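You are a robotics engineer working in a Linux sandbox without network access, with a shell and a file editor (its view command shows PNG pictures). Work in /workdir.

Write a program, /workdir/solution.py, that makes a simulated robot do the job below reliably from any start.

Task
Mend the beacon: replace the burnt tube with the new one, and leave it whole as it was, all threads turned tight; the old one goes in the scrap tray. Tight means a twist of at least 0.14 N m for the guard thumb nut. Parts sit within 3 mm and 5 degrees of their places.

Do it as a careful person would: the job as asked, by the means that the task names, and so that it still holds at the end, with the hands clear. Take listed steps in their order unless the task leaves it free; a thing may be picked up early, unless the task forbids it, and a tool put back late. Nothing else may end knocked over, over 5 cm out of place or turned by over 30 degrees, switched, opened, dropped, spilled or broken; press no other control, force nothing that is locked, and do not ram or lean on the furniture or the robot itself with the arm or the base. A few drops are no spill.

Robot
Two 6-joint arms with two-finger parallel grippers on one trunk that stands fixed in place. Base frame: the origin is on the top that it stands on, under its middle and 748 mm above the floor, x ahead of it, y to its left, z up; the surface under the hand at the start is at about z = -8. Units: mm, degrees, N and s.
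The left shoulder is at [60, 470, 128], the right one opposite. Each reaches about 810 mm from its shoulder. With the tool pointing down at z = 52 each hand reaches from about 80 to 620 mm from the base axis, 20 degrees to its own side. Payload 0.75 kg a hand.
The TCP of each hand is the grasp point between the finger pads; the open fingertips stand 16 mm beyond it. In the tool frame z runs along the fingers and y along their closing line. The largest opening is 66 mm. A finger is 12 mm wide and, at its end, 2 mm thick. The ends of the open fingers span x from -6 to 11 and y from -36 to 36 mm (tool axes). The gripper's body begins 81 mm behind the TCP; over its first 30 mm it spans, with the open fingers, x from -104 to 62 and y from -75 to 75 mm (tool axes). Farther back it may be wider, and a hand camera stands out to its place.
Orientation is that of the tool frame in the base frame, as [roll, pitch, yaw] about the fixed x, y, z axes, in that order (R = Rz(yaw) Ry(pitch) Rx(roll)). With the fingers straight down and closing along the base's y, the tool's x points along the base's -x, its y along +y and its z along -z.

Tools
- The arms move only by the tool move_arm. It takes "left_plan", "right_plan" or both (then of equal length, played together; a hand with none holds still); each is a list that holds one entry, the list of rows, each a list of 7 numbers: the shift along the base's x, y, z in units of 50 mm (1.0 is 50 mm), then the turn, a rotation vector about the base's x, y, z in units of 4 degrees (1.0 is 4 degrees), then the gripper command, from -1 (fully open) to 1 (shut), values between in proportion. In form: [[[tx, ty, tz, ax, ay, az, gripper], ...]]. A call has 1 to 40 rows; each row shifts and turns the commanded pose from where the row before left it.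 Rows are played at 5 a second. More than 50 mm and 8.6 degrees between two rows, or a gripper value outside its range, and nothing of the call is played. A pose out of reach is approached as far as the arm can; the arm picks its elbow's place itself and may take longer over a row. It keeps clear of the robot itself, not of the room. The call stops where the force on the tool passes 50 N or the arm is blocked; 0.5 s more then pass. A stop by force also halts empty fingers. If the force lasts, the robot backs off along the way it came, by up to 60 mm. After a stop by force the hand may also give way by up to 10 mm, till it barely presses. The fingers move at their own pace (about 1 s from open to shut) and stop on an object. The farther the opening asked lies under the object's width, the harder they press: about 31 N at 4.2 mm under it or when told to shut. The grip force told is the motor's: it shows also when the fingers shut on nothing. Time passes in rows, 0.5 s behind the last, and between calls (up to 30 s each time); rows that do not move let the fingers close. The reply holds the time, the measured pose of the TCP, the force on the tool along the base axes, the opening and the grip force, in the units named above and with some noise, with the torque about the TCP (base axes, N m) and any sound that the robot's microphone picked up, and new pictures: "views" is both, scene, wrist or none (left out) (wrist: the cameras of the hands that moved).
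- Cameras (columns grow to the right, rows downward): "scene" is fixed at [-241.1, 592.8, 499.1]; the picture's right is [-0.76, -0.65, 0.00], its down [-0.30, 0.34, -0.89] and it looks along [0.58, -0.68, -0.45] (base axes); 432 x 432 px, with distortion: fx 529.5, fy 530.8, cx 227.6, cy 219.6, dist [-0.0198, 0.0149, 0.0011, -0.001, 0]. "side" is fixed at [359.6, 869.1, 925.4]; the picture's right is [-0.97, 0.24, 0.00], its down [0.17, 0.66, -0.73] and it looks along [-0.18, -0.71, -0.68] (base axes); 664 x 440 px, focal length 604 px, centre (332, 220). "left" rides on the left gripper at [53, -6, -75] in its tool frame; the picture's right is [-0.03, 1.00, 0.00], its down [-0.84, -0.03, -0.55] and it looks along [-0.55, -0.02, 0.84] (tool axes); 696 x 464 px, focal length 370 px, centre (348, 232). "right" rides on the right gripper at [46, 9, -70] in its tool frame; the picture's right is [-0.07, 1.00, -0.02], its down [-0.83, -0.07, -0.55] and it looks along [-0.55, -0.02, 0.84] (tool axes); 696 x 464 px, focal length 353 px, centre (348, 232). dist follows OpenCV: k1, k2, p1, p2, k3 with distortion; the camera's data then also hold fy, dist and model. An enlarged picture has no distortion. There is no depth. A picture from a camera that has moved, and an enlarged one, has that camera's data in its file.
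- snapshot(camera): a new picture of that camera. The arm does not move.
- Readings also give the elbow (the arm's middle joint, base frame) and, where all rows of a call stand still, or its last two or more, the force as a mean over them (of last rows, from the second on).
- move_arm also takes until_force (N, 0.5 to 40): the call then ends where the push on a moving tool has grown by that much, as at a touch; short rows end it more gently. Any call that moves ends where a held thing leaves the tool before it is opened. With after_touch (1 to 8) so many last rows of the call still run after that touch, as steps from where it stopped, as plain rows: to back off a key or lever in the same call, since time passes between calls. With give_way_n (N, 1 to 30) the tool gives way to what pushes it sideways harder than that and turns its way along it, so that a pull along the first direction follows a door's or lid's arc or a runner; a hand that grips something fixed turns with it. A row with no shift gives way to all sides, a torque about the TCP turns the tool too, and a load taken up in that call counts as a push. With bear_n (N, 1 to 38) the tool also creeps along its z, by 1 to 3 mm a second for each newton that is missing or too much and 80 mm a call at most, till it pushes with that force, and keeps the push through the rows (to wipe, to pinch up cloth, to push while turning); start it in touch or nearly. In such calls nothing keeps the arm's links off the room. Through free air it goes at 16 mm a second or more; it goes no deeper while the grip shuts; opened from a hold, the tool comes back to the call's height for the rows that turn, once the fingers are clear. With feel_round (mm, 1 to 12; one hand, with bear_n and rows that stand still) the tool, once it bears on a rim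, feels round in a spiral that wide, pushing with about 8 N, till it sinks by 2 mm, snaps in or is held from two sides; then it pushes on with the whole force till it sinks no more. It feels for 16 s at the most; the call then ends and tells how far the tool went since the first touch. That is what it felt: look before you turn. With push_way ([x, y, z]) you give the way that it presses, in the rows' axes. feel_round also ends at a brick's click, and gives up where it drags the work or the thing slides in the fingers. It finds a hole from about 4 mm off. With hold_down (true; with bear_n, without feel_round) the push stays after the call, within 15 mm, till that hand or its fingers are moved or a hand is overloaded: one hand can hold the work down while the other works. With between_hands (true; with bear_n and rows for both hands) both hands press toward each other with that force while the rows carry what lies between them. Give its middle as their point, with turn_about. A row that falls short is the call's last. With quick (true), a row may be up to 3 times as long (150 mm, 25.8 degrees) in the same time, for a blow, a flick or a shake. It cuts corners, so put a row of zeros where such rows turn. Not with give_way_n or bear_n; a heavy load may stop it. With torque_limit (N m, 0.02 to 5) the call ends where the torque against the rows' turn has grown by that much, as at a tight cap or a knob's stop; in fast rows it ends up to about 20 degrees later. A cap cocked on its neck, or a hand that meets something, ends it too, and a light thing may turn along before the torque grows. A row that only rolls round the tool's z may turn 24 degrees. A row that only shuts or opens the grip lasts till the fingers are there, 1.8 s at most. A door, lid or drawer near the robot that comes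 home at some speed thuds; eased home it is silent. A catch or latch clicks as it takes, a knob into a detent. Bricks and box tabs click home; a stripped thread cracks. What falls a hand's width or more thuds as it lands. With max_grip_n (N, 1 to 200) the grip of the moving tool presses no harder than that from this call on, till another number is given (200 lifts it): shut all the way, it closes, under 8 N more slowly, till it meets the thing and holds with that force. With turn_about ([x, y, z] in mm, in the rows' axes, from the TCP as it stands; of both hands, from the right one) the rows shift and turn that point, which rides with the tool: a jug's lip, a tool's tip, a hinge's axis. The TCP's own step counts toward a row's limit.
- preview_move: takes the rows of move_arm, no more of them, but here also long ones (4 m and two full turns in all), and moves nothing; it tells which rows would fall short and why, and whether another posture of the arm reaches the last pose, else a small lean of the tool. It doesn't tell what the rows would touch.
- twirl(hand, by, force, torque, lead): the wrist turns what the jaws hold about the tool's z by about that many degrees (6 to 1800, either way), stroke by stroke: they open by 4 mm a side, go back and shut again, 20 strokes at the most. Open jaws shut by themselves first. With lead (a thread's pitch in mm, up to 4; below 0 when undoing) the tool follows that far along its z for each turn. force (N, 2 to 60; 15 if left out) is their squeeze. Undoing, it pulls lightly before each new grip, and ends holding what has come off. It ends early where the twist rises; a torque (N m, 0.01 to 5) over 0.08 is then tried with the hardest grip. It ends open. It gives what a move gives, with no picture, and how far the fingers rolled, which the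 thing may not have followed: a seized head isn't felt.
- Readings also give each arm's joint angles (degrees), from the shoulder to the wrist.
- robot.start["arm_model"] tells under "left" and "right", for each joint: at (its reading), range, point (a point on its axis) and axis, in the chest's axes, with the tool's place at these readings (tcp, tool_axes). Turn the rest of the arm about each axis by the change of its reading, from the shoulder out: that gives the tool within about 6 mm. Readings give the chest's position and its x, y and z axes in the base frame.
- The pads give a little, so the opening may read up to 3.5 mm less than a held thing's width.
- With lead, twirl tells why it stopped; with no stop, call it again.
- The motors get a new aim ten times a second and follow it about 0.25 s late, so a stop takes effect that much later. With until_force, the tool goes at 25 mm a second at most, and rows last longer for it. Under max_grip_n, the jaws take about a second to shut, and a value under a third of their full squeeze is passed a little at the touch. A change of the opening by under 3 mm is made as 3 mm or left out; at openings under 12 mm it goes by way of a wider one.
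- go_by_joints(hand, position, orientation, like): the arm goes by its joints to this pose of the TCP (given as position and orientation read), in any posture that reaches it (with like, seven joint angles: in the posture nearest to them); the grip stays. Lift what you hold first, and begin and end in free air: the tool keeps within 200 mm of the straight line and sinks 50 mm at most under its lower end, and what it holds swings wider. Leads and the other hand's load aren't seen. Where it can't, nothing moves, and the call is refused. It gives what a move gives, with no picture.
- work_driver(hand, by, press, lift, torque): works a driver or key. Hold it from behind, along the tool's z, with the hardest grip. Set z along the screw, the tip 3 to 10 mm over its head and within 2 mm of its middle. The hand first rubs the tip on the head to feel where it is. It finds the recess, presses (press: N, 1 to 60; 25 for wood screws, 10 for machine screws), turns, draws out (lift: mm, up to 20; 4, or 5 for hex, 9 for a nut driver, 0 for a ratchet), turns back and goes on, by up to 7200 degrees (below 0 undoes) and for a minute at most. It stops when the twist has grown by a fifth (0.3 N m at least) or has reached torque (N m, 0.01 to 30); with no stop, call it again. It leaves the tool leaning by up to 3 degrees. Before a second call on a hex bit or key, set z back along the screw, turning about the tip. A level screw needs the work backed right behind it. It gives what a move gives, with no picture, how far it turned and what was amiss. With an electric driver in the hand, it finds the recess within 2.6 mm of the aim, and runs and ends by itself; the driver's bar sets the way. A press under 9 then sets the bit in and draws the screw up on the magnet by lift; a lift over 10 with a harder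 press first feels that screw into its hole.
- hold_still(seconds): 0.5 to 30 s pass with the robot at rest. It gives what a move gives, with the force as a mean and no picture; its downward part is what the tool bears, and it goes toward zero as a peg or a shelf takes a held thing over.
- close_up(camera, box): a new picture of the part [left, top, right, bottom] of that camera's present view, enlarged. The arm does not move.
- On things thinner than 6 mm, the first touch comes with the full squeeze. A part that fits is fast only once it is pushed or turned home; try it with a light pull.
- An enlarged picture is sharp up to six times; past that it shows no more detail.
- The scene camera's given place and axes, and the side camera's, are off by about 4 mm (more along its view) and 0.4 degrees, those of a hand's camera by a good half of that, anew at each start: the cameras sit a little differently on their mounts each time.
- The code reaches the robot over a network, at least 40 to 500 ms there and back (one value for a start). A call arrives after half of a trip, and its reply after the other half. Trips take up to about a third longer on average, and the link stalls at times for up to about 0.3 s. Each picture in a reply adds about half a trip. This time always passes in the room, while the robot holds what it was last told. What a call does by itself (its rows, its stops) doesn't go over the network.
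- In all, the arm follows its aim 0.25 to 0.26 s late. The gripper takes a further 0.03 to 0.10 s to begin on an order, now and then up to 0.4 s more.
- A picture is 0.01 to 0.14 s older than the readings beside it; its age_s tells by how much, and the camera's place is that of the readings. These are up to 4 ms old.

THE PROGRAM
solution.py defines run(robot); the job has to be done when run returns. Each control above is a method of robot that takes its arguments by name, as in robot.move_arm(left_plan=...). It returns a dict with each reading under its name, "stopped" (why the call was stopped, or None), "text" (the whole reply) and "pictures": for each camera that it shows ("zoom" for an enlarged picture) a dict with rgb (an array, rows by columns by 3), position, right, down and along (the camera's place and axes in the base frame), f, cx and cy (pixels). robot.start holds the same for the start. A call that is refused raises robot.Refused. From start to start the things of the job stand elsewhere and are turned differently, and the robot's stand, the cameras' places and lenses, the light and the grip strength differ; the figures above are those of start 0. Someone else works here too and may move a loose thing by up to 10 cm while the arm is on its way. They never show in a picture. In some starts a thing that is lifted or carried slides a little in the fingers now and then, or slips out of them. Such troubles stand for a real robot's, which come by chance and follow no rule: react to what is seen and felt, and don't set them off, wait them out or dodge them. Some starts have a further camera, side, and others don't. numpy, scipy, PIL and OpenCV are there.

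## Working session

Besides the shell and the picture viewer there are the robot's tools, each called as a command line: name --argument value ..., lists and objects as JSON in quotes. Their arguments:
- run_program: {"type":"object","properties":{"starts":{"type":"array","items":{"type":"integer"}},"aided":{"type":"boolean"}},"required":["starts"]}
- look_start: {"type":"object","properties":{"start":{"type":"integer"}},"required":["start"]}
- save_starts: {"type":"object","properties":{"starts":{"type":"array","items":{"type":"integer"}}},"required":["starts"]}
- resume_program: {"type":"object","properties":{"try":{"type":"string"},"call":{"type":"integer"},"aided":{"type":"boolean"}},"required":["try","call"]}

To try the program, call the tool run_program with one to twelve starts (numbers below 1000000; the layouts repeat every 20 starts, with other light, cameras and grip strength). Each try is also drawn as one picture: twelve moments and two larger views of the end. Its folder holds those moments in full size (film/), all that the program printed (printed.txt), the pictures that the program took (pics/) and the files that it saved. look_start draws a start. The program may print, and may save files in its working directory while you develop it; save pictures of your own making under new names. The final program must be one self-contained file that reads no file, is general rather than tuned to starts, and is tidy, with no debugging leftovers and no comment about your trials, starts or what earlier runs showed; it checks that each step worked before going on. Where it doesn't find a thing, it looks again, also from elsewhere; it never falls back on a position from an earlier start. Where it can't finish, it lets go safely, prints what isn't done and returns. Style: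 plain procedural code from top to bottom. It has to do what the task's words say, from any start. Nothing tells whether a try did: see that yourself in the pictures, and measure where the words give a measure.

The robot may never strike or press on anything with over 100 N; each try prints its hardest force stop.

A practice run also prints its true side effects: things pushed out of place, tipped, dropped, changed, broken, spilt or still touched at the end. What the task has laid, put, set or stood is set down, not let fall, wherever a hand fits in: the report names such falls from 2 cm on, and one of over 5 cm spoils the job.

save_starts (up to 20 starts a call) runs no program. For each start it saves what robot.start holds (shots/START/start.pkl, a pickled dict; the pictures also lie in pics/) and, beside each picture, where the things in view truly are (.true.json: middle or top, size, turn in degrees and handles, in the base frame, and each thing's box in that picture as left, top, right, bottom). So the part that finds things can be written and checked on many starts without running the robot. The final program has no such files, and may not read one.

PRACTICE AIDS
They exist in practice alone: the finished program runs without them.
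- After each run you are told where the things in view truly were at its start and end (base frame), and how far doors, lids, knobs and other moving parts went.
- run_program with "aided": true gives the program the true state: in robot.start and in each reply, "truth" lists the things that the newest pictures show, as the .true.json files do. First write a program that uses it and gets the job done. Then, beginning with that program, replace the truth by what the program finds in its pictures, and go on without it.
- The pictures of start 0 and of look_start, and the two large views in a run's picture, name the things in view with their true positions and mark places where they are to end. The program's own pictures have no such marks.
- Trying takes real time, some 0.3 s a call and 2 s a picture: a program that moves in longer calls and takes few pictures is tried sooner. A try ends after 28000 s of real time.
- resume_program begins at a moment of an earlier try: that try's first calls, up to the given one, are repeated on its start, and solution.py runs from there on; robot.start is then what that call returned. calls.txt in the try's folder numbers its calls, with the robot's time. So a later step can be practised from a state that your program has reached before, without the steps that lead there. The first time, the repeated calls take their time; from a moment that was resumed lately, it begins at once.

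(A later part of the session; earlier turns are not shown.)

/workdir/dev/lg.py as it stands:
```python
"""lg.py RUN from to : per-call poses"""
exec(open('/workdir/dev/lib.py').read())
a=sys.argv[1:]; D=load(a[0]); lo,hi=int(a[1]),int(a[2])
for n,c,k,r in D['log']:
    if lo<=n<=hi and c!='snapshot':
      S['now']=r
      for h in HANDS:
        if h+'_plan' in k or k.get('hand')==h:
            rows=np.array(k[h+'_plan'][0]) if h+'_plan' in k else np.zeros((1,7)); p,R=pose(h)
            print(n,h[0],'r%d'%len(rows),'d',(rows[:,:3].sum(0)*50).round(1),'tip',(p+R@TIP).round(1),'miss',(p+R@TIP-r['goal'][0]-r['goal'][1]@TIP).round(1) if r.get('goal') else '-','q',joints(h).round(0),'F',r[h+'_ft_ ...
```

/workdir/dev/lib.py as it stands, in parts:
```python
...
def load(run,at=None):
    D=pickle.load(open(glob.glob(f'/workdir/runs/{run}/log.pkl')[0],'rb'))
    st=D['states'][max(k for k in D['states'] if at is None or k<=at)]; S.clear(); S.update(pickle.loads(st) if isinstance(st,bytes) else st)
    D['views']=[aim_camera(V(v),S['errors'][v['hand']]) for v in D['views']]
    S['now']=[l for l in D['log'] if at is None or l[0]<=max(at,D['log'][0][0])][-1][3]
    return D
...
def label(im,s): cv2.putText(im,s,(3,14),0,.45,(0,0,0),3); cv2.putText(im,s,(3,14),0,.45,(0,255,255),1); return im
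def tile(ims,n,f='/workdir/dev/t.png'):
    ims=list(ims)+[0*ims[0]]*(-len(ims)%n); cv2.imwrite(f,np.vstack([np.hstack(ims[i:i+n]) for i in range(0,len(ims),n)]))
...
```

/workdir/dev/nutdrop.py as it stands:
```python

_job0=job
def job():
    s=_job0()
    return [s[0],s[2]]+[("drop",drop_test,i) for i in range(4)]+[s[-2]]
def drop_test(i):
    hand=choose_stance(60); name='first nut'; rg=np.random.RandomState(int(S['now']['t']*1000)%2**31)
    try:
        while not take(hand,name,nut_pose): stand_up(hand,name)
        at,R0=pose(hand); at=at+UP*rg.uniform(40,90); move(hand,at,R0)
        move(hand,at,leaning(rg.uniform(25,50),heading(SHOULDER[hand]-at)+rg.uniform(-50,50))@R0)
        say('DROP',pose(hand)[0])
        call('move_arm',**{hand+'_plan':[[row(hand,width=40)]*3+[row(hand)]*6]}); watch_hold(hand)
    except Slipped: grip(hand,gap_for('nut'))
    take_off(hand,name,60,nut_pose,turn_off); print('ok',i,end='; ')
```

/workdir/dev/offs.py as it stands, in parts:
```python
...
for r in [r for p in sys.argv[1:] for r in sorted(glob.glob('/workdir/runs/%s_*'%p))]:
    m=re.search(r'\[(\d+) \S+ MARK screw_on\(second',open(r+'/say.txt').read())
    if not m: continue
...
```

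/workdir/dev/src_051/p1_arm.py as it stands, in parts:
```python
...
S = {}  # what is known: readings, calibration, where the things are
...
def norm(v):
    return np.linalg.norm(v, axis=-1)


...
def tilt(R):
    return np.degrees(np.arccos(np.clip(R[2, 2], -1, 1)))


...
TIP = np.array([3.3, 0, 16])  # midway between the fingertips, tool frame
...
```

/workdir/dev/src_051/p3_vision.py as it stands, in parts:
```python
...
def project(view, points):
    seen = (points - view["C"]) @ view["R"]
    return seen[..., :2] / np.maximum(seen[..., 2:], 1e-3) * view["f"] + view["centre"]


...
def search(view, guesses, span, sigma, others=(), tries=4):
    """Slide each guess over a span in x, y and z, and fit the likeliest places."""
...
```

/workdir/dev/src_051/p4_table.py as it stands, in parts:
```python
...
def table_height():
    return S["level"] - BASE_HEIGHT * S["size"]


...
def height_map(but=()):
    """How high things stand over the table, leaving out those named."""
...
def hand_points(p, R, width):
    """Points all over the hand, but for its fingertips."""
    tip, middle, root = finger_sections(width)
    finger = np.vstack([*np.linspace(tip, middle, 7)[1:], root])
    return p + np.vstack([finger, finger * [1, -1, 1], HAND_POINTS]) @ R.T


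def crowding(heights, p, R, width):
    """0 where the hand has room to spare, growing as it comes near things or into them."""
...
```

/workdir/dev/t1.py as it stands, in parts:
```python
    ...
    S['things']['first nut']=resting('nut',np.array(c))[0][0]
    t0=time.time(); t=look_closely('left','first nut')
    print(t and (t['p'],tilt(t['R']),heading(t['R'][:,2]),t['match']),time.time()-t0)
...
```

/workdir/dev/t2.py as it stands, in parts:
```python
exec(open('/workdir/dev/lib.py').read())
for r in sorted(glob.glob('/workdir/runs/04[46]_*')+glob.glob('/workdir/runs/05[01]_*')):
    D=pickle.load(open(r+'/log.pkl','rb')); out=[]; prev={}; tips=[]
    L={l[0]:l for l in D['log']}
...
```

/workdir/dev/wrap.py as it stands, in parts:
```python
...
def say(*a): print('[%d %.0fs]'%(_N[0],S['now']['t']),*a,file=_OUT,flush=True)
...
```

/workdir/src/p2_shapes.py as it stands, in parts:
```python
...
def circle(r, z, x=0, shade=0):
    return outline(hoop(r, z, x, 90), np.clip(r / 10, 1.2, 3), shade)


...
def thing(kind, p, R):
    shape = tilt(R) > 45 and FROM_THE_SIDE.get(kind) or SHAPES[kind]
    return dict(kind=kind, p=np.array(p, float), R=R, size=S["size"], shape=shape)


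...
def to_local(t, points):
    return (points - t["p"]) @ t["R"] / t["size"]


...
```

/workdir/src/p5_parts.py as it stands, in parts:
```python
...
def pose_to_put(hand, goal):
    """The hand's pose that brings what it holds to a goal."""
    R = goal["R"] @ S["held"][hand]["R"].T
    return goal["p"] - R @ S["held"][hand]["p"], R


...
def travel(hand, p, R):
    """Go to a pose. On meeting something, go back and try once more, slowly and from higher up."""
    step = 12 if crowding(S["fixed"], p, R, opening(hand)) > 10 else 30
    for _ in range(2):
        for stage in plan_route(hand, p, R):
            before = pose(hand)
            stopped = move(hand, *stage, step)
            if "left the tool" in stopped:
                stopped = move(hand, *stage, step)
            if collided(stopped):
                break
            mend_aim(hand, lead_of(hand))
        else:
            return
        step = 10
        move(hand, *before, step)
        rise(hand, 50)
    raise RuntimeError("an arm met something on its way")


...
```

run_program --starts '[104,107,81,83,85,86,88,91,93,94,97,98]' --aided true

```text
start 104: the program ran to its end; ended at 1595 s after 779 calls; force stops 0; side effects: none; picture: runs/052_start104/film.png
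truly, at the start (base frame, mm): beacon base middle [151.0, 179.0, 25.0], turned -29.0 degrees; new tube middle [280.0, 246.0, 12.0], turned -80.0 degrees; amber dome middle [151.0, 179.0, 68.0], turned -29.0 degrees; wire guard middle [151.0, 179.0, 81.0], turned -29.0 degrees; guard thumb nut middle [100.0, 207.0, 46.0], turned -173.0 degrees; guard thumb nut middle [202.0, 150.0, 46.0], turned 95.0 degrees; scrap top [354.0, -195.0, 1.0], turned -94.0 degrees; alarm clock middle [662.0, -427.0, 71.0], turned -59.0 degrees; spare tube holder middle [247.0, 396.0, 7.0], turned -123.0 degrees; scrap tray middle [354.0, -195.0, 15.0], turned -94.0 degrees; leaflet middle [463.0, 181.0, 126.0], turned -75.0 degrees; fuse bin middle [355.0, 619.0, 58.0], turned -77.0 degrees
truly, at the end (base frame, mm): beacon base middle [155.0, 180.0, 25.0], turned -27.0 degrees; new tube middle [280.0, 246.0, 12.0], turned -80.0 degrees; amber dome middle [154.0, 180.0, 68.0], turned -27.0 degrees; wire guard middle [156.0, 181.0, 81.0], turned -27.0 degrees; guard thumb nut middle [103.0, 207.0, 46.0], turned -171.0 degrees; guard thumb nut middle [207.0, 154.0, 45.0], turned 34.0 degrees; scrap top [354.0, -195.0, 1.0], turned -94.0 degrees; spare tube holder middle [247.0, 396.0, 7.0], turned -123.0 degrees; leaflet middle [463.0, 181.0, 126.0], turned -75.0 degrees; scrap tray middle [354.0, -195.0, 15.0], turned -94.0 degrees; fuse bin middle [355.0, 619.0, 58.0], turned -77.0 degrees
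ok 0; ok 1; ok 2; ok 3;

start 107: the program ran to its end; ended at 1108 s after 620 calls; force stops 1, the hardest at 50 N; side effects: none; picture: runs/052_start107/film.png
truly, at the start (base frame, mm): beacon base middle [150.0, 5.0, 24.0], turned -89.0 degrees; new tube middle [199.0, 326.0, 11.0], turned -179.0 degrees; amber dome middle [150.0, 5.0, 66.0], turned -89.0 degrees; wire guard middle [150.0, 5.0, 80.0], turned -89.0 degrees; guard thumb nut middle [149.0, 64.0, 44.0], turned -89.0 degrees; guard thumb nut middle [150.0, -53.0, 44.0], turned 51.0 degrees; scrap top [259.0, -253.0, 0.0], turned -105.0 degrees; leaflet middle [471.0, 151.0, 135.0], turned -96.0 degrees; scrap tray middle [259.0, -253.0, 13.0], turned -105.0 degrees; spare tube holder middle [312.0, 406.0, 34.0], turned 140.0 degrees
truly, at the end (base frame, mm): beacon base middle [148.0, 3.0, 24.0], turned -90.0 degrees; new tube middle [199.0, 326.0, 11.0], turned -179.0 degrees; amber dome middle [146.0, 3.0, 66.0], turned -90.0 degrees; wire guard middle [147.0, 3.0, 80.0], turned -91.0 degrees; guard thumb nut middle [148.0, 61.0, 44.0], turned -91.0 degrees; guard thumb nut middle [209.0, -56.0, 5.0], turned 174.0 degrees; scrap top [259.0, -253.0, 0.0], turned -105.0 degrees; spare tube holder middle [312.0, 406.0, 34.0], turned 140.0 degrees; scrap tray middle [259.0, -253.0, 13.0], turned -105.0 degrees; leaflet middle [471.0, 151.0, 135.0], turned -96.0 degrees; fuse bin middle [477.0, 582.0, 63.0], turned -102.0 degrees; alarm clock middle [483.0, -538.0, 67.0], turned -127.0 degrees
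ok 0; ok 1; Stopped: the first nut could not be stood up. Not done: drop; drop; turn the first nut tight

start 81: the program ran to its end; ended at 881 s after 530 calls; force stops 0; side effects: none; picture: runs/052_start81/film.png
truly, at the start (base frame, mm): beacon base middle [228.0, -30.0, 27.0], turned -59.0 degrees; new tube middle [283.0, 100.0, 14.0], turned -36.0 degrees; amber dome middle [228.0, -30.0, 69.0], turned -59.0 degrees; wire guard middle [228.0, -30.0, 82.0], turned -59.0 degrees; guard thumb nut middle [199.0, 20.0, 46.0], turned -59.0 degrees; guard thumb nut middle [258.0, -80.0, 46.0], turned -59.0 degrees; scrap top [277.0, -273.0, 3.0], turned -95.0 degrees; leaflet middle [478.0, 108.0, 141.0], turned -92.0 degrees; scrap tray middle [277.0, -273.0, 16.0], turned -95.0 degrees; spare tube holder middle [266.0, 338.0, 9.0], turned -55.0 degrees; alarm clock middle [495.0, -515.0, 72.0], turned -116.0 degrees
truly, at the end (base frame, mm): beacon base middle [226.0, -32.0, 27.0], turned -62.0 degrees; new tube middle [283.0, 100.0, 14.0], turned -36.0 degrees; amber dome middle [226.0, -32.0, 69.0], turned -62.0 degrees; wire guard middle [226.0, -32.0, 82.0], turned -62.0 degrees; guard thumb nut middle [199.0, 19.0, 46.0], turned -62.0 degrees; guard thumb nut middle [253.0, -83.0, 52.0], turned 61.0 degrees; scrap top [277.0, -273.0, 3.0], turned -95.0 degrees; scrap tray middle [277.0, -273.0, 16.0], turned -95.0 degrees; spare tube holder middle [266.0, 338.0, 9.0], turned -55.0 degrees; fuse bin middle [444.0, 512.0, 64.0], turned -108.0 degrees; alarm clock middle [495.0, -515.0, 72.0], turned -116.0 degrees; leaflet middle [478.0, 108.0, 141.0], turned -92.0 degrees
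ok 0; ok 1; ok 2; ok 3; Stopped: the first nut could not be turned tight. Not done: turn the first nut tight

start 83: the program ran to its end; ended at 1153 s after 689 calls; force stops 0; side effects: none; picture: runs/052_start83/film.png
truly, at the start (base frame, mm): beacon base middle [241.0, 7.0, 22.0], turned -76.0 degrees; new tube middle [167.0, 279.0, 9.0], turned -135.0 degrees; amber dome middle [241.0, 6.0, 66.0], turned -76.0 degrees; wire guard middle [241.0, 7.0, 79.0], turned -76.0 degrees; guard thumb nut middle [226.0, 65.0, 44.0], turned 96.0 degrees; guard thumb nut middle [255.0, -51.0, 44.0], turned -10.0 degrees; scrap top [284.0, -259.0, -2.0], turned -95.0 degrees; leaflet middle [469.0, 81.0, 121.0], turned -99.0 degrees; scrap tray middle [284.0, -259.0, 13.0], turned -95.0 degrees; spare tube holder middle [304.0, 351.0, 33.0], turned -93.0 degrees
truly, at the end (base frame, mm): beacon base middle [235.0, 5.0, 22.0], turned -83.0 degrees; new tube middle [167.0, 279.0, 9.0], turned -135.0 degrees; amber dome middle [235.0, 4.0, 66.0], turned -82.0 degrees; wire guard middle [235.0, 5.0, 79.0], turned -83.0 degrees; guard thumb nut middle [227.0, 64.0, 44.0], turned 89.0 degrees; guard thumb nut middle [242.0, -54.0, 43.0], turned 58.0 degrees; scrap top [284.0, -263.0, -2.0], turned -93.0 degrees; spare tube holder middle [304.0, 351.0, 33.0], turned -93.0 degrees; scrap tray middle [284.0, -263.0, 13.0], turned -93.0 degrees; alarm clock middle [431.0, -556.0, 73.0], turned -159.0 degrees; fuse bin middle [537.0, 514.0, 54.0], turned -95.0 degrees; leaflet middle [469.0, 81.0, 121.0], turned -99.0 degrees
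ok 0; ok 1; ok 2; ok 3;

start 85: the program ran to its end; ended at 1138 s after 697 calls; force stops 0; side effects: none; picture: runs/052_start85/film.png
truly, at the start (base frame, mm): beacon base middle [249.0, 62.0, 20.0], turned -127.0 degrees; new tube middle [405.0, 136.0, 8.0], turned -33.0 degrees; amber dome middle [249.0, 62.0, 64.0], turned -127.0 degrees; wire guard middle [249.0, 62.0, 77.0], turned -128.0 degrees; guard thumb nut middle [286.0, 109.0, 42.0], turned 128.0 degrees; guard thumb nut middle [213.0, 15.0, 42.0], turned 9.0 degrees; scrap top [362.0, -290.0, -4.0], turned -95.0 degrees; spare tube holder middle [392.0, 253.0, 2.0], turned -88.0 degrees; scrap tray middle [362.0, -290.0, 10.0], turned -95.0 degrees; leaflet middle [577.0, 49.0, 117.0], turned -87.0 degrees
truly, at the end (base frame, mm): beacon base middle [253.0, 56.0, 20.0], turned -122.0 degrees; new tube middle [405.0, 136.0, 8.0], turned -33.0 degrees; amber dome middle [253.0, 56.0, 64.0], turned -122.0 degrees; wire guard middle [253.0, 56.0, 77.0], turned -123.0 degrees; guard thumb nut middle [285.0, 107.0, 42.0], turned 133.0 degrees; guard thumb nut middle [222.0, 6.0, 41.0], turned -67.0 degrees; scrap top [362.0, -290.0, -4.0], turned -95.0 degrees; scrap tray middle [362.0, -290.0, 10.0], turned -95.0 degrees; spare tube holder middle [392.0, 253.0, 2.0], turned -88.0 degrees
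ok 0; ok 1; ok 2; ok 3;

start 86: the program ran to its end; ended at 1639 s after 913 calls; force stops 0; side effects: spare block was pushed out of place; picture: runs/052_start86/film.png
truly, at the start (base frame, mm): beacon base middle [175.0, 117.0, 25.0], turned -92.0 degrees; new tube middle [342.0, 325.0, 12.0], turned 132.0 degrees; amber dome middle [176.0, 117.0, 69.0], turned -92.0 degrees; wire guard middle [175.0, 117.0, 82.0], turned -92.0 degrees; guard thumb nut middle [177.0, 177.0, 46.0], turned -92.0 degrees; guard thumb nut middle [172.0, 57.0, 47.0], turned 20.0 degrees; scrap top [215.0, -211.0, 0.0], turned 97.0 degrees; alarm clock middle [464.0, -557.0, 73.0], turned -57.0 degrees; leaflet middle [453.0, -165.0, 128.0], turned -101.0 degrees; spare tube holder middle [335.0, 176.0, 6.0], turned -125.0 degrees; scrap tray middle [215.0, -211.0, 14.0], turned 97.0 degrees; fuse bin middle [519.0, 437.0, 54.0], turned -85.0 degrees
truly, at the end (base frame, mm): beacon base middle [277.0, 137.0, 25.0], turned 146.0 degrees; new tube middle [342.0, 325.0, 12.0], turned 132.0 degrees; amber dome middle [278.0, 139.0, 69.0], turned 142.0 degrees; wire guard middle [277.0, 136.0, 82.0], turned 147.0 degrees; guard thumb nut middle [327.0, 103.0, 46.0], turned 147.0 degrees; guard thumb nut middle [227.0, 170.0, 46.0], turned -9.0 degrees; scrap top [215.0, -211.0, 0.0], turned 97.0 degrees; leaflet middle [453.0, -165.0, 128.0], turned -101.0 degrees; scrap tray middle [215.0, -211.0, 14.0], turned 97.0 degrees; fuse bin middle [519.0, 437.0, 54.0], turned -85.0 degrees; alarm clock middle [464.0, -557.0, 73.0], turned -57.0 degrees; spare tube holder middle [411.0, 155.0, 6.0], turned -90.0 degrees
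ok 0; ok 1; ok 2; ok 3; Stopped: the first nut could not be turned tight. Not done: turn the first nut tight

start 88: the program ran to its end; ended at 992 s after 518 calls; force stops 0; side effects: none; picture: runs/052_start88/film.png
truly, at the start (base frame, mm): beacon base middle [245.0, 81.0, 18.0], turned -133.0 degrees; new tube middle [259.0, 220.0, 6.0], turned 60.0 degrees; amber dome middle [245.0, 81.0, 60.0], turned -133.0 degrees; wire guard middle [245.0, 81.0, 73.0], turned -133.0 degrees; guard thumb nut middle [285.0, 123.0, 38.0], turned -133.0 degrees; guard thumb nut middle [205.0, 39.0, 39.0], turned 12.0 degrees; scrap top [359.0, -204.0, -5.0], turned -88.0 degrees; leaflet middle [550.0, 124.0, 128.0], turned -94.0 degrees; scrap tray middle [359.0, -204.0, 10.0], turned -88.0 degrees; spare tube holder middle [374.0, 439.0, 0.0], turned -133.0 degrees; fuse bin middle [534.0, 586.0, 49.0], turned -48.0 degrees
truly, at the end (base frame, mm): beacon base middle [243.0, 84.0, 18.0], turned -136.0 degrees; new tube middle [259.0, 220.0, 6.0], turned 60.0 degrees; amber dome middle [244.0, 83.0, 60.0], turned -136.0 degrees; wire guard middle [243.0, 84.0, 73.0], turned -136.0 degrees; guard thumb nut middle [285.0, 124.0, 38.0], turned -136.0 degrees; guard thumb nut middle [104.0, 135.0, 0.0], turned -30.0 degrees; scrap top [359.0, -204.0, -5.0], turned -88.0 degrees; spare tube holder middle [374.0, 439.0, 0.0], turned -133.0 degrees; scrap tray middle [359.0, -204.0, 10.0], turned -88.0 degrees; leaflet middle [550.0, 124.0, 128.0], turned -94.0 degrees; alarm clock middle [633.0, -384.0, 71.0], turned -93.0 degrees
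Stopped: the first nut could not be stood up. Not done: drop; drop; drop; drop; turn the first nut tight

start 91: the program ran to its end; ended at 681 s after 360 calls; force stops 2, the hardest at 60 N; side effects: none; picture: runs/052_start91/film.png
truly, at the start (base frame, mm): beacon base middle [186.0, 166.0, 24.0], turned -29.0 degrees; new tube middle [336.0, 206.0, 11.0], turned 32.0 degrees; amber dome middle [186.0, 166.0, 67.0], turned -29.0 degrees; wire guard middle [186.0, 166.0, 81.0], turned -29.0 degrees; guard thumb nut middle [134.0, 195.0, 46.0], turned 172.0 degrees; guard thumb nut middle [238.0, 137.0, 45.0], turned 85.0 degrees; scrap top [249.0, -52.0, 0.0], turned -121.0 degrees; alarm clock middle [438.0, -503.0, 68.0], turned -100.0 degrees; spare tube holder middle [365.0, 357.0, 6.0], turned -71.0 degrees; fuse bin middle [562.0, 530.0, 59.0], turned -97.0 degrees
truly, at the end (base frame, mm): beacon base middle [187.0, 159.0, 24.0], turned -34.0 degrees; new tube middle [407.0, 154.0, 12.0], turned -125.0 degrees; amber dome middle [186.0, 158.0, 67.0], turned -34.0 degrees; wire guard middle [187.0, 158.0, 81.0], turned -34.0 degrees; guard thumb nut middle [138.0, 192.0, 46.0], turned 167.0 degrees; guard thumb nut middle [284.0, 169.0, 6.0], turned -88.0 degrees; scrap top [249.0, -52.0, 0.0], turned -121.0 degrees; spare tube holder middle [365.0, 357.0, 6.0], turned -71.0 degrees; alarm clock middle [438.0, -503.0, 68.0], turned -100.0 degrees; fuse bin middle [562.0, 530.0, 59.0], turned -97.0 degrees; scrap tray middle [249.0, -52.0, 13.0], turned -121.0 degrees
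ok 0; ok 1; Stopped: an arm met something on its way. Not done: drop; drop; turn the first nut tight

start 93: the program ran to its end; ended at 806 s after 377 calls; force stops 0; side effects: none; picture: runs/052_start93/film.png
truly, at the start (base frame, mm): beacon base middle [201.0, 54.0, 25.0], turned -129.0 degrees; new tube middle [184.0, 321.0, 12.0], turned 40.0 degrees; amber dome middle [201.0, 54.0, 69.0], turned -129.0 degrees; wire guard middle [201.0, 54.0, 83.0], turned -129.0 degrees; guard thumb nut middle [239.0, 101.0, 46.0], turned -129.0 degrees; guard thumb nut middle [163.0, 7.0, 46.0], turned -129.0 degrees; scrap top [381.0, -252.0, 1.0], turned -86.0 degrees; leaflet middle [567.0, -15.0, 135.0], turned -94.0 degrees; scrap tray middle [381.0, -252.0, 15.0], turned -86.0 degrees; spare tube holder middle [452.0, 353.0, 36.0], turned -52.0 degrees
truly, at the end (base frame, mm): beacon base middle [199.0, 54.0, 25.0], turned -130.0 degrees; new tube middle [184.0, 321.0, 12.0], turned 40.0 degrees; amber dome middle [199.0, 54.0, 69.0], turned -130.0 degrees; wire guard middle [199.0, 54.0, 83.0], turned -130.0 degrees; guard thumb nut middle [237.0, 100.0, 46.0], turned -130.0 degrees; guard thumb nut middle [225.0, 477.0, 4.0], turned -69.0 degrees; scrap top [381.0, -252.0, 1.0], turned -86.0 degrees; spare tube holder middle [452.0, 353.0, 36.0], turned -52.0 degrees; scrap tray middle [381.0, -252.0, 15.0], turned -86.0 degrees; alarm clock middle [522.0, -498.0, 70.0], turned -89.0 degrees; fuse bin middle [605.0, 526.0, 61.0], turned -44.0 degrees
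ok 0; Stopped: the first nut was not found. Not done: drop; drop; drop; turn the first nut tight

start 94: the program ran to its end; ended at 962 s after 522 calls; force stops 0; side effects: none; picture: runs/052_start94/film.png
truly, at the start (base frame, mm): beacon base middle [297.0, 183.0, 24.0], turned -96.0 degrees; new tube middle [374.0, -52.0, 11.0], turned -76.0 degrees; amber dome middle [296.0, 184.0, 69.0], turned -101.0 degrees; wire guard middle [297.0, 183.0, 83.0], turned -96.0 degrees; guard thumb nut middle [303.0, 245.0, 47.0], turned 127.0 degrees; guard thumb nut middle [291.0, 122.0, 45.0], turned -96.0 degrees; scrap top [305.0, -173.0, -2.0], turned -64.0 degrees; spare tube holder middle [478.0, 242.0, 5.0], turned -123.0 degrees; fuse bin middle [613.0, 464.0, 56.0], turned -91.0 degrees; alarm clock middle [546.0, -604.0, 67.0], turned -112.0 degrees; scrap tray middle [305.0, -173.0, 11.0], turned -64.0 degrees
truly, at the end (base frame, mm): beacon base middle [300.0, 179.0, 24.0], turned -92.0 degrees; new tube middle [374.0, -52.0, 11.0], turned -76.0 degrees; amber dome middle [299.0, 180.0, 69.0], turned -99.0 degrees; wire guard middle [300.0, 180.0, 83.0], turned -92.0 degrees; guard thumb nut middle [303.0, 240.0, 47.0], turned 131.0 degrees; guard thumb nut middle [56.0, 2.0, 2.0], turned 66.0 degrees; scrap top [305.0, -173.0, -2.0], turned -64.0 degrees; scrap tray middle [305.0, -173.0, 11.0], turned -64.0 degrees; spare tube holder middle [478.0, 242.0, 5.0], turned -123.0 degrees; leaflet middle [576.0, -124.0, 125.0], turned -103.0 degrees; fuse bin middle [613.0, 464.0, 56.0], turned -91.0 degrees
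ok 0; ok 1; Stopped: the first nut was not found. Not done: drop; drop; turn the first nut tight

start 97: the program ran to its end; ended at 1551 s after 867 calls; force stops 0; side effects: none; picture: runs/052_start97/film.png
truly, at the start (base frame, mm): beacon base middle [252.0, -43.0, 23.0], turned -84.0 degrees; new tube middle [142.0, 142.0, 10.0], turned 124.0 degrees; amber dome middle [252.0, -43.0, 67.0], turned -84.0 degrees; wire guard middle [252.0, -43.0, 80.0], turned -84.0 degrees; guard thumb nut middle [246.0, 17.0, 46.0], turned -19.0 degrees; guard thumb nut middle [258.0, -102.0, 45.0], turned -142.0 degrees; scrap top [343.0, -207.0, -1.0], turned -78.0 degrees; scrap tray middle [343.0, -207.0, 12.0], turned -78.0 degrees; leaflet middle [472.0, 129.0, 132.0], turned -87.0 degrees; alarm clock middle [516.0, -434.0, 71.0], turned -66.0 degrees; spare tube holder middle [293.0, 387.0, 5.0], turned -80.0 degrees
truly, at the end (base frame, mm): beacon base middle [266.0, -37.0, 23.0], turned -75.0 degrees; new tube middle [142.0, 142.0, 10.0], turned 124.0 degrees; amber dome middle [265.0, -38.0, 67.0], turned -74.0 degrees; wire guard middle [267.0, -36.0, 80.0], turned -74.0 degrees; guard thumb nut middle [250.0, 21.0, 46.0], turned -10.0 degrees; guard thumb nut middle [282.0, -95.0, 44.0], turned -69.0 degrees; scrap top [343.0, -207.0, -1.0], turned -78.0 degrees; spare tube holder middle [293.0, 387.0, 5.0], turned -80.0 degrees; scrap tray middle [343.0, -207.0, 12.0], turned -78.0 degrees; alarm clock middle [516.0, -434.0, 71.0], turned -66.0 degrees; leaflet middle [472.0, 129.0, 132.0], turned -87.0 degrees; fuse bin middle [434.0, 599.0, 56.0], turned -57.0 degrees
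ok 0; ok 1; ok 2; ok 3;

start 98: the program ran to its end; ended at 1061 s after 530 calls; force stops 0; side effects: none; picture: runs/052_start98/film.png
truly, at the start (base frame, mm): beacon base middle [208.0, 59.0, 23.0], turned -45.0 degrees; new tube middle [388.0, 45.0, 11.0], turned -44.0 degrees; amber dome middle [208.0, 59.0, 65.0], turned -45.0 degrees; wire guard middle [208.0, 59.0, 78.0], turned -45.0 degrees; guard thumb nut middle [168.0, 100.0, 43.0], turned -45.0 degrees; guard thumb nut middle [249.0, 18.0, 43.0], turned -45.0 degrees; scrap top [318.0, -140.0, 0.0], turned -84.0 degrees; scrap tray middle [318.0, -140.0, 14.0], turned -84.0 degrees; spare tube holder middle [309.0, 200.0, 33.0], turned -18.0 degrees; leaflet middle [579.0, -47.0, 135.0], turned -90.0 degrees; fuse bin middle [543.0, 412.0, 62.0], turned -87.0 degrees
truly, at the end (base frame, mm): beacon base middle [205.0, 55.0, 23.0], turned -51.0 degrees; new tube middle [388.0, 45.0, 11.0], turned -44.0 degrees; amber dome middle [206.0, 55.0, 65.0], turned -50.0 degrees; wire guard middle [205.0, 55.0, 78.0], turned -51.0 degrees; guard thumb nut middle [169.0, 99.0, 43.0], turned -51.0 degrees; guard thumb nut middle [162.0, -115.0, 5.0], turned -169.0 degrees; scrap top [318.0, -140.0, 0.0], turned -84.0 degrees; spare tube holder middle [309.0, 200.0, 33.0], turned -18.0 degrees; fuse bin middle [543.0, 412.0, 62.0], turned -87.0 degrees; scrap tray middle [318.0, -140.0, 14.0], turned -84.0 degrees
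Stopped: the first nut could not be stood up. Not done: drop; drop; drop; drop; turn the first nut tight
```

```bash
cd /workdir; cat > dev/tl.py <<'E'
"""tl.py RUN FROM [TO] [name]: say.txt lines with truth of the nearest such thing"""
import sys,re,pickle,glob,numpy as np
r=glob.glob('/workdir/runs/'+sys.argv[1])[0]; lo=int(sys.argv[2]); hi=int(sys.argv[3]) if len(sys.argv)>3 else 9999; nm=sys.argv[4] if len(sys.argv)>4 else 'nut'
D=pickle.load(open(r+'/log.pkl','rb')); V=[v for v in D['views'] if v['truth']]
for l in open(r+'/say.txt'):
    m=re.match(r'\[(\d+) ',l)
    if not m or not lo<=int(m[1])<=hi or 'look_closely' in l and 'None' not in l or 'left the tool' in l: continue
    n=int(m[1]); s=re.sub(r' +',' ',l.strip())[:110]
    p=re.search(r'-> <\w+ \[([^\]]+)\]',l)
    vs=[v for v in V if v['n']<=n]
    if p and vs:
        p=np.array(p[1].split(),float); ts=[t for t in vs[-1]['truth'] if nm in t['name'] and t.get('centre')]
        if ts: t=min(ts,key=lambda t:np.linalg.norm(t['centre']-p)); s+=' | T %s %s'%([int(x) for x in t['centre']],t.get('tilt'))
    print(s)
E
for s in 88 98; do echo == $s; n=$(grep -m1 DROP runs/052_start$s/say.txt | sed 's/\[\([0-9]*\) .*/\1/'); python dev/tl.py 052_start$s $n; done
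```

```text
== 88
[186 397s] DROP [128.59 111.19 109.25]
[188 403s] MARK take_off(left first nut 60)
[188 403s] MARK stand_up(left first nut)
[191 412s] look_closely(left first nut) -> None
[199 447s] find(left first nut) -> <nut [73.7 78.6 -0.7] yaw 93.8 tilt 90.4 m 0.83> | T [80, 79, 0] 90
[211 464s] pick_up(first nut (left right)) -> left
[230 494s] find(left first nut) -> <nut [ 98.3 125.5 -1.1] yaw 147.6 tilt 87.8 m 0.84> | T [102, 131, 0] 90
[246 519s] pick_up(first nut (left right)) -> left
[267 556s] find(left first nut) -> <nut [100.4 129.2 -1.4] yaw 151.0 tilt 87.5 m 0.87> | T [104, 135, 0] 90
[278 576s] pick_up(first nut (left right)) -> left
[298 610s] find(left first nut) -> <nut [ 97.7 130.5 -1.9] yaw 150.5 tilt 87.4 m 0.84> | T [102, 136, 0] 90
[310 632s] pick_up(first nut (left right)) -> left
[331 668s] find(left first nut) -> <nut [ 98.7 130.6 -1.1] yaw 148.9 tilt 87.7 m 0.82> | T [103, 136, 0] 90
[344 690s] pick_up(first nut (left right)) -> left
[364 725s] find(left first nut) -> <nut [ 99.7 128.4 -1. ] yaw 152.1 tilt 88.2 m 0.86> | T [104, 134, 0] 90
[376 746s] pick_up(first nut (left right)) -> left
[396 782s] find(left first nut) -> <nut [100.1 129.8 -1.1] yaw 149.4 tilt 87.9 m 0.86> | T [104, 135, 0] 90
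[408 802s] pick_up(first nut (left right)) -> left
[427 836s] find(left first nut) -> <nut [ 98.5 129.7 -1.3] yaw 151.6 tilt 87.7 m 0.87> | T [102, 135, 0] 90
[440 858s] pick_up(first nut (left right)) -> left
[460 893s] find(left first nut) -> <nut [ 99.4 127.7 -1.4] yaw 149.7 tilt 87.1 m 0.86> | T [103, 134, 0] 90
[472 915s] pick_up(first nut (left right)) -> left
[492 950s] find(left first nut) -> <nut [ 99.9 130.1 -1.1] yaw 151.1 tilt 87.8 m 0.84> | T [104, 136, 0] 90
[504 971s] pick_up(first nut (left right)) -> left
[518 992s] MARK end
[518 992s] real 1372.437298297882 cpu 151.845588988
== 98
[196 444s] DROP [163.72 -64.42 78.66]
[198 449s] MARK take_off(right first nut 60)
[198 449s] MARK stand_up(right first nut)
[201 454s] look_closely(right first nut) -> None
[209 497s] find(right first nut) -> <nut [141. 31. 7.2] yaw 23.3 tilt 87.5 m 0.92> | T [141, 30, 5] 90
[223 522s] pick_up(first nut (right left)) -> right
[244 560s] find(right first nut) -> <nut [ 157.1 -109.7 6.4] yaw 10.0 tilt 88.1 m 0.87> | T [158, -114, 5] 90
[259 583s] pick_up(first nut (right left)) -> right
[281 622s] find(right first nut) -> <nut [ 161.5 -110. 6.3] yaw 8.8 tilt 88.5 m 0.81> | T [162, -114, 5] 90
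[293 642s] pick_up(first nut (right left)) -> right
[314 680s] find(right first nut) -> <nut [ 161.7 -110.2 6.7] yaw 9.1 tilt 88.3 m 0.84> | T [162, -114, 5] 90
[326 700s] pick_up(first nut (right left)) -> right
[346 737s] find(right first nut) -> <nut [ 158.5 -111.1 6.2] yaw 10.3 tilt 88.0 m 0.86> | T [159, -115, 5] 90
[358 756s] pick_up(first nut (right left)) -> right
[378 794s] find(right first nut) -> <nut [ 161.7 -110.6 6.2] yaw 10.5 tilt 88.6 m 0.89> | T [163, -114, 5] 90
[390 813s] pick_up(first nut (right left)) -> right
[410 850s] find(right first nut) -> <nut [ 161.3 -111.4 6.6] yaw 10.2 tilt 88.1 m 0.91> | T [162, -115, 5] 90
[423 871s] pick_up(first nut (right left)) -> right
[441 906s] find(right first nut) -> <nut [ 162.2 -109.9 6.1] yaw 10.8 tilt 88.8 m 0.82> | T [162, -114, 5] 90
[454 927s] pick_up(first nut (right left)) -> right
[473 963s] find(right first nut) -> <nut [ 159.5 -111.4 5.9] yaw 11.1 tilt 89.1 m 0.85> | T [160, -116, 5] 90
[485 982s] pick_up(first nut (right left)) -> right
[504 1019s] find(right first nut) -> <nut [ 159. -110.5 6.2] yaw 10.2 tilt 89.5 m 0.86> | T [160, -115, 5] 90
[516 1039s] pick_up(first nut (right left)) -> right
[530 1061s] MARK end
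[530 1061s] real 1479.4292199611664 cpu 165.572214523
```

```bash
cd /workdir && cat > dev/zo.py <<'E'
"""zo.py RUN from to [kind] [half mm]: zoomed views round the best fit of a kind, with truth"""
import os
exec(open('/workdir/dev/lib.py').read())
a=sys.argv[1:]; D=load(a[0],int(a[2])); kind=a[3] if len(a)>3 else 'nut'; H=float(a[4]) if len(a)>4 else 30; ims=[]; W=int(os.environ.get('W',240))
for v in D['views']:
    if not int(a[1])<=v['n']<=int(a[2]): continue
    fs=[f for f in D['fits'] if f['view']==v['id'] and f['kind']==kind]
    if not fs: continue
    f=max(fs,key=lambda f:f['match']); cc=f['p']+f['R'][:,2]*H/4; u=project(v,cc); k=W/2/(H*v['f']/norm(cc-v['C']))
    M=np.array([[k,0,W/2-u[0]*k],[0,k,W/2-u[1]*k]])
    im=cv2.warpAffine(v['rgb'],M,(W,W),flags=cv2.INTER_CUBIC)[:,:,::-1].copy()
    for q in f['px'][::1 if not os.environ.get('RAW') else 9999]: cv2.circle(im,tuple(np.round(M@np.r_[q,1]).astype(int)),0,(0,255,0),-1)
    ts=[t for t in v['truth'] or [] if kind in t['name'] and t.get('centre')]; t=min(ts,key=lambda t:norm(t['centre']-cc),default={})
    ims.append(label(im,'%d m%.2f t%d T%s %s'%(v['n'],f['match'],tilt(f['R']),t.get('tilt'),f['who'][-1][:7])))
ims=ims[::int(os.environ.get('STEP',1))]; tile(ims,min(len(ims),int(os.environ.get('N',5))))
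E
python dev/zo.py 052_start88 199 250; python dev/lg.py 052_start88 202 224 | cut -c1-170
```

```text
203 l r1 d [ 2.3 -1.3 -0.4] tip [83.3 79.  39. ] miss [ 0.8  0.8 -0.1] q [-77.  28.  94. -21.  63. 110.] F [-2.2, 5.1, -0.5] T -0.01 w 29.1 0.1  
204 l r2 d [ -2.4   6.1 -19. ] tip [82.2 81.  23.2] miss [-0.4  2.7 -3.8] q [-77.  29.  95. -21.  60. 111.] F [-0.7, -0.9, 3.3] T 0.03 w 29.1 0.0  
205 l r1 d [  0.3  -2.6 -12.1] tip [82.1 78.3 11.1] miss [-0.5  0.1 -0.1] q [-77.  30.  96. -22.  58. 112.] F [0.0, -0.4, 1.3] T 0.02 w 29.1 0.2  
206 l r1 d [ 0.5 -0.1 -6.6] tip [82.1 78.1  4.7] miss [-0.5 -0.1  0.2] q [-77.  31.  96. -22.  57. 113.] F [-1.0, -0.4, 2.3] T 0.05 w 29.1 0.0  
207 l r1 d [ 0.5  0.  -5. ] tip [83.4 77.6 -0.6] miss [ 0.9 -0.6 -0.3] q [-77.  32.  96. -23.  56. 113.] F [-0.6, -1.3, 1.8] T 0.07 w 29.1 0.0  
208 l r1 d [-1.3  0.5 -2.9] tip [83.2 77.7 -3.2] miss [ 0.7 -0.6  0.3] q [-77.  32.  96. -23.  56. 114.] F [-0.8, -0.1, 2.6] T 0.04 w 29.1 0.1  
209 l r2 d [0. 0. 0.] tip [82.8 78.2 -3.6] miss - q [-77.  32.  97. -23.  56. 114.] F [0.3, 0.8, 2.4] T -0.01 w 17.9 17.6  
210 l r3 d [ 1.3 -6.3 34.7] tip [83.1 77.3 18.7] miss [ 0.3 -0.9 -2.7] q [-77.  30.  95. -22.  60. 112.] F [-0.5, -0.4, -3.4] T -0.03 w 17.9 17.2  
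212 l r8 d [19.7 63.8 -7.4] tip [101.9 134.3  18. ] miss [-1.9 -0.8  2.1] q [-74.  12. 121. -27.  33.  68.] F [1.0, -4.7, -1.5] T -0.09 w 17.9 17.2  
214 l r1 d [  0.9   2.2 -13.7] tip [104.2 135.9  10.7] miss [0.8 0.7 0.6] q [-74.  13. 122. -27.  32.  68.] F [-1.1, -0.4, 1.7] T 0.02 w 17.9 17.6  
215 l r1 d [-1.  -0.6 -8.2] tip [103.9 135.5   2. ] miss [ 0.5  0.3 -0.7] q [-74.  14. 123. -29.  30.  71.] F [-0.7, -0.9, 2.2] T -0.01 w 17.9 17.5  
216 l r1 d [-1.1 -0.3 -2.4] tip [103.7 134.9  -0.5] miss [ 0.4 -0.3 -0.1] q [-74.  15. 123. -30.  30.  71.] F [0.5, -0.9, 2.3] T 0.02 w 17.9 17.7  
217 l r1 d [-0.7  0.3 -2.6] tip [103.2 135.3  -3.5] miss [-0.1  0.  -0.5] q [-74.  15. 123. -31.  29.  73.] F [-0.4, -0.7, 2.7] T 0.02 w 17.9 17.3  
218 l r1 d [-1.  -0.3 -2.5] tip [103.1 134.3  -3.4] miss [-0.2 -0.9  2.5] q [-74.  15. 123. -31.  29.  73.] F [0.7, 1.9, 6.7] T -0.01 w 17.9 17.8  
219 l r1 d [-0.4  0.9 -2.5] tip [103.1 132.5  -3.4] miss [-0.2 -2.7  2.5] q [-74.  16. 123. -32.  28.  74.] F [0.8, 0.9, 13.0] T -0.04 w 17.9 17.2  
220 l r2 d [ 1.4 -6.8  9.9] tip [102.6 132.9  -3.5] miss - q [-74.  16. 123. -32.  29.  74.] F [0.2, 1.7, -0.8] T 0.11 w 17.9 17.8  
221 l r2 d [0. 0. 0.] tip [102.5 132.5  -3.3] miss - q [-74.  16. 123. -32.  29.  74.] F [0.3, -0.8, -0.5] T -0.03 w 28.9 0.1  
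222 l r3 d [ 0.2 -3.1 17.3] tip [102.  131.8  10.4] miss [-0.5 -0.7  1.7] q [-74.  13. 122. -30.  31.  71.] F [-0.6, 0.2, -3.4] T 0.0 w 28.9 0.0  
223 l r2 d [ 3.2  1.7 29.7] tip [102.1 134.2  40. ] miss [-0.4  1.7  0.6] q [-74.   9. 120. -25.  37.  66.] F [-0.3, 0.6, -4.1] T -0.05 w 28.9 0.1  
224 l r2 d [0. 0. 0.] tip [102.6 134.1  41.7] miss - q [-74.   9. 120. -25.  37.  66.] F [-1.6, 1.3, -2.6] T 0.0 w 65.9 0.1  
```

View /workdir/dev/t.png

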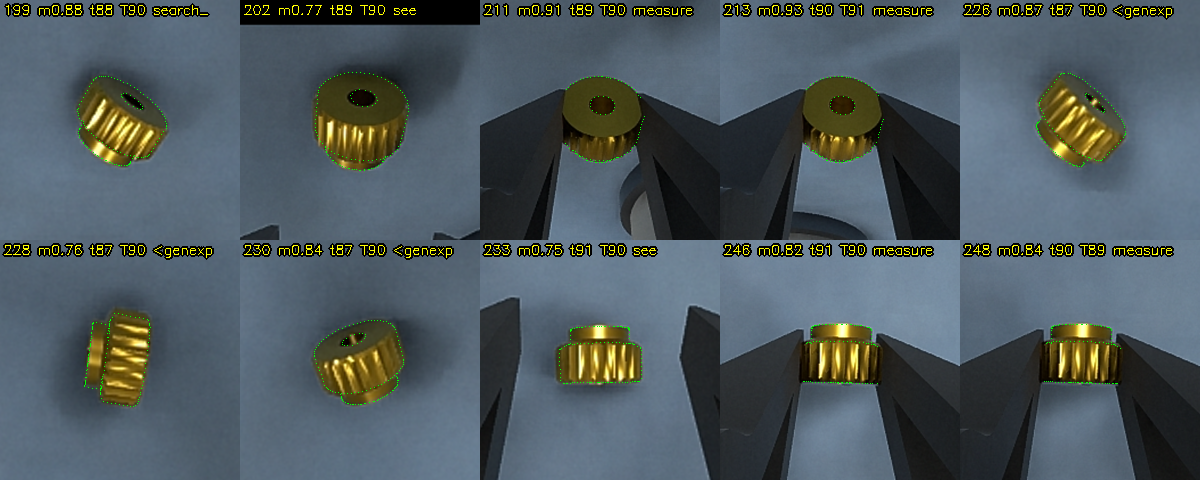

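```bash
cd /workdir && cat > dev/t1.py <<'E'
exec(open('/workdir/dev/lib.py').read())
for r,n,h in (('052_start88',246,'left'),('052_start98',259,'right')):
    D=load(r,n); held=S['held'][h]; print('skew',np.degrees(np.arccos(-held['R'][2,2])),'tip',to_local(held,TIP))
    g=thing('nut',[200,0,table_height()],np.eye(3)); p,R=pose_to_put(h,g); P=hand_points(p,R,30); i=P[:,2].argmin(); print(crowding(0*height_map(),p,R,30),P[i,2]-table_height(),(P[i]-p)@R)
E
python dev/t1.py; for s in 107 91 93 94; do echo == $s; n=$(grep DROP runs/052_start$s/say.txt | tail -1 | sed 's/\[\([0-9]*\) .*/\1/'); python dev/tl.py 052_start$s $n | grep -v MARK | head -24; done
```

```text
skew 58.25058166461646 tip [-0.05 -2.75  5.29]
4.733316813290078 1.4938393975629047 [ 62. -15. -72.]
skew 57.932296612437106 tip [ 1.68 -3.5   4.99]
4.397935906127418 1.7422696991648756 [ 62.  15. -72.]
== 107
[376 646s] DROP [ 164.25 -128.95 125.31]
[377 650s] ! thud [0.03, -0.08]
[381 657s] look_closely(right first nut) -> None
[389 695s] find(right first nut) -> <nut [204.4 -62.9 6.6] yaw 172.0 tilt 90.3 m 0.71> | T [209, -56, 5] 90
[404 715s] pick_up(first nut (right left)) -> None
[413 736s] find(right first nut) -> <nut [204.5 -63.9 6.8] yaw 171.4 tilt 89.6 m 0.73> | T [209, -56, 5] 90
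[428 756s] pick_up(first nut (right left)) -> None
[437 781s] find(right first nut) -> <nut [205.9 -61.6 6.9] yaw 173.5 tilt 90.1 m 0.75> | T [209, -56, 5] 90
[452 803s] pick_up(first nut (right left)) -> None
[461 824s] find(right first nut) -> <nut [205.8 -62. 6.3] yaw 173.3 tilt 90.1 m 0.71> | T [209, -56, 5] 90
[470 840s] ! stopped in row 1 (right hand): the force on the tool passed its limit [0.05, -0.22]
[476 846s] pick_up(first nut (right left)) -> None
[484 868s] find(left first nut) -> <nut [205.3 -60.2 6.4] yaw 173.0 tilt 87.4 m 0.86> | T [209, -56, 5] 90
[499 891s] pick_up(first nut (right left)) -> None
[508 912s] find(right first nut) -> <nut [205.8 -62. 7. ] yaw 173.1 tilt 90.4 m 0.72> | T [209, -56, 5] 90
[522 931s] pick_up(first nut (right left)) -> None
[531 952s] find(right first nut) -> <nut [206.1 -62.1 7.2] yaw 172.0 tilt 90.6 m 0.78> | T [209, -56, 5] 90
[546 973s] pick_up(first nut (right left)) -> None
[553 994s] find(left first nut) -> <nut [205.3 -60.2 7.4] yaw 171.5 tilt 88.6 m 0.87> | T [209, -56, 5] 90
[566 1012s] pick_up(first nut (right left)) -> None
[575 1037s] find(right first nut) -> <nut [205.8 -62.3 7.7] yaw 172.5 tilt 90.3 m 0.75> | T [209, -56, 5] 90
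[594 1062s] pick_up(first nut (right left)) -> None
[603 1083s] find(right first nut) -> <nut [204.1 -63. 6.7] yaw 171.6 tilt 90.1 m 0.74> | T [209, -56, 5] 90
[618 1103s] pick_up(first nut (right left)) -> None
== 91
[333 600s] DROP [265.59 236. 125.05]
[334 605s] ! thud [-0.08, -0.04]
[338 610s] look_closely(left first nut) -> None
[349 654s] find(left first nut) -> <nut [296.4 164.3 6.9] yaw -88.0 tilt 90.1 m 0.84> | T [284, 169, 6] 90
[353 666s] ! stopped in row 3 (left hand): the force on the tool passed its limit a [-0.21, 0.05]
[357 672s] ! stopped in row 5 (left hand): the force on the tool passed its limit a [-0.08, 0.02]
[360 681s] real 1136.42866563797 cpu 142.788840196
== 93
[237 427s] DROP [281.86 158.9 107.83]
[242 438s] look_closely(left first nut) -> None
[246 463s] look_closely(left first nut) -> None
[254 504s] look_closely(left first nut) -> None
[258 531s] look_closely(left first nut) -> None
[261 536s] look_closely(left first nut) -> None
[295 608s] find(left first nut) -> <nut [ 325.8 -251.1 4.4] yaw 92.9 tilt 55.7 m 0.83> | T [237, 100, 46] 0
[300 619s] pick_up(first nut (left right)) -> None
[303 622s] look_closely(right first nut) -> None
[307 641s] look_closely(right first nut) -> None
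[313 654s] look_closely(right first nut) -> None
[317 674s] look_closely(right first nut) -> None
[319 677s] look_closely(right first nut) -> None
[323 695s] look_closely(right first nut) -> None
[325 698s] look_closely(right first nut) -> None
[354 757s] look_closely(right first nut) -> None
[356 760s] look_closely(right first nut) -> None
[362 773s] look_closely(right first nut) -> None
[364 778s] look_closely(right first nut) -> None
[366 780s] look_closely(right first nut) -> None
[372 793s] look_closely(right first nut) -> None
[374 798s] look_closely(right first nut) -> None
[376 801s] look_closely(right first nut) -> None
[377 806s] real 2670.705595254898 cpu 812.348609887
== 94
[457 794s] DROP [190. 112.59 98.92]
[464 806s] look_closely(left first nut) -> None
[468 827s] look_closely(left first nut) -> None
[470 831s] look_closely(left first nut) -> None
[474 853s] look_closely(left first nut) -> None
[506 934s] look_closely(left first nut) -> None
[508 937s] look_closely(left first nut) -> None
[510 940s] look_closely(left first nut) -> None
[512 944s] look_closely(left first nut) -> None
[514 946s] look_closely(left first nut) -> None
[516 949s] look_closely(left first nut) -> None
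[518 952s] look_closely(left first nut) -> None
[520 955s] look_closely(left first nut) -> None
[522 962s] real 2666.0850081443787 cpu 750.93004166
```

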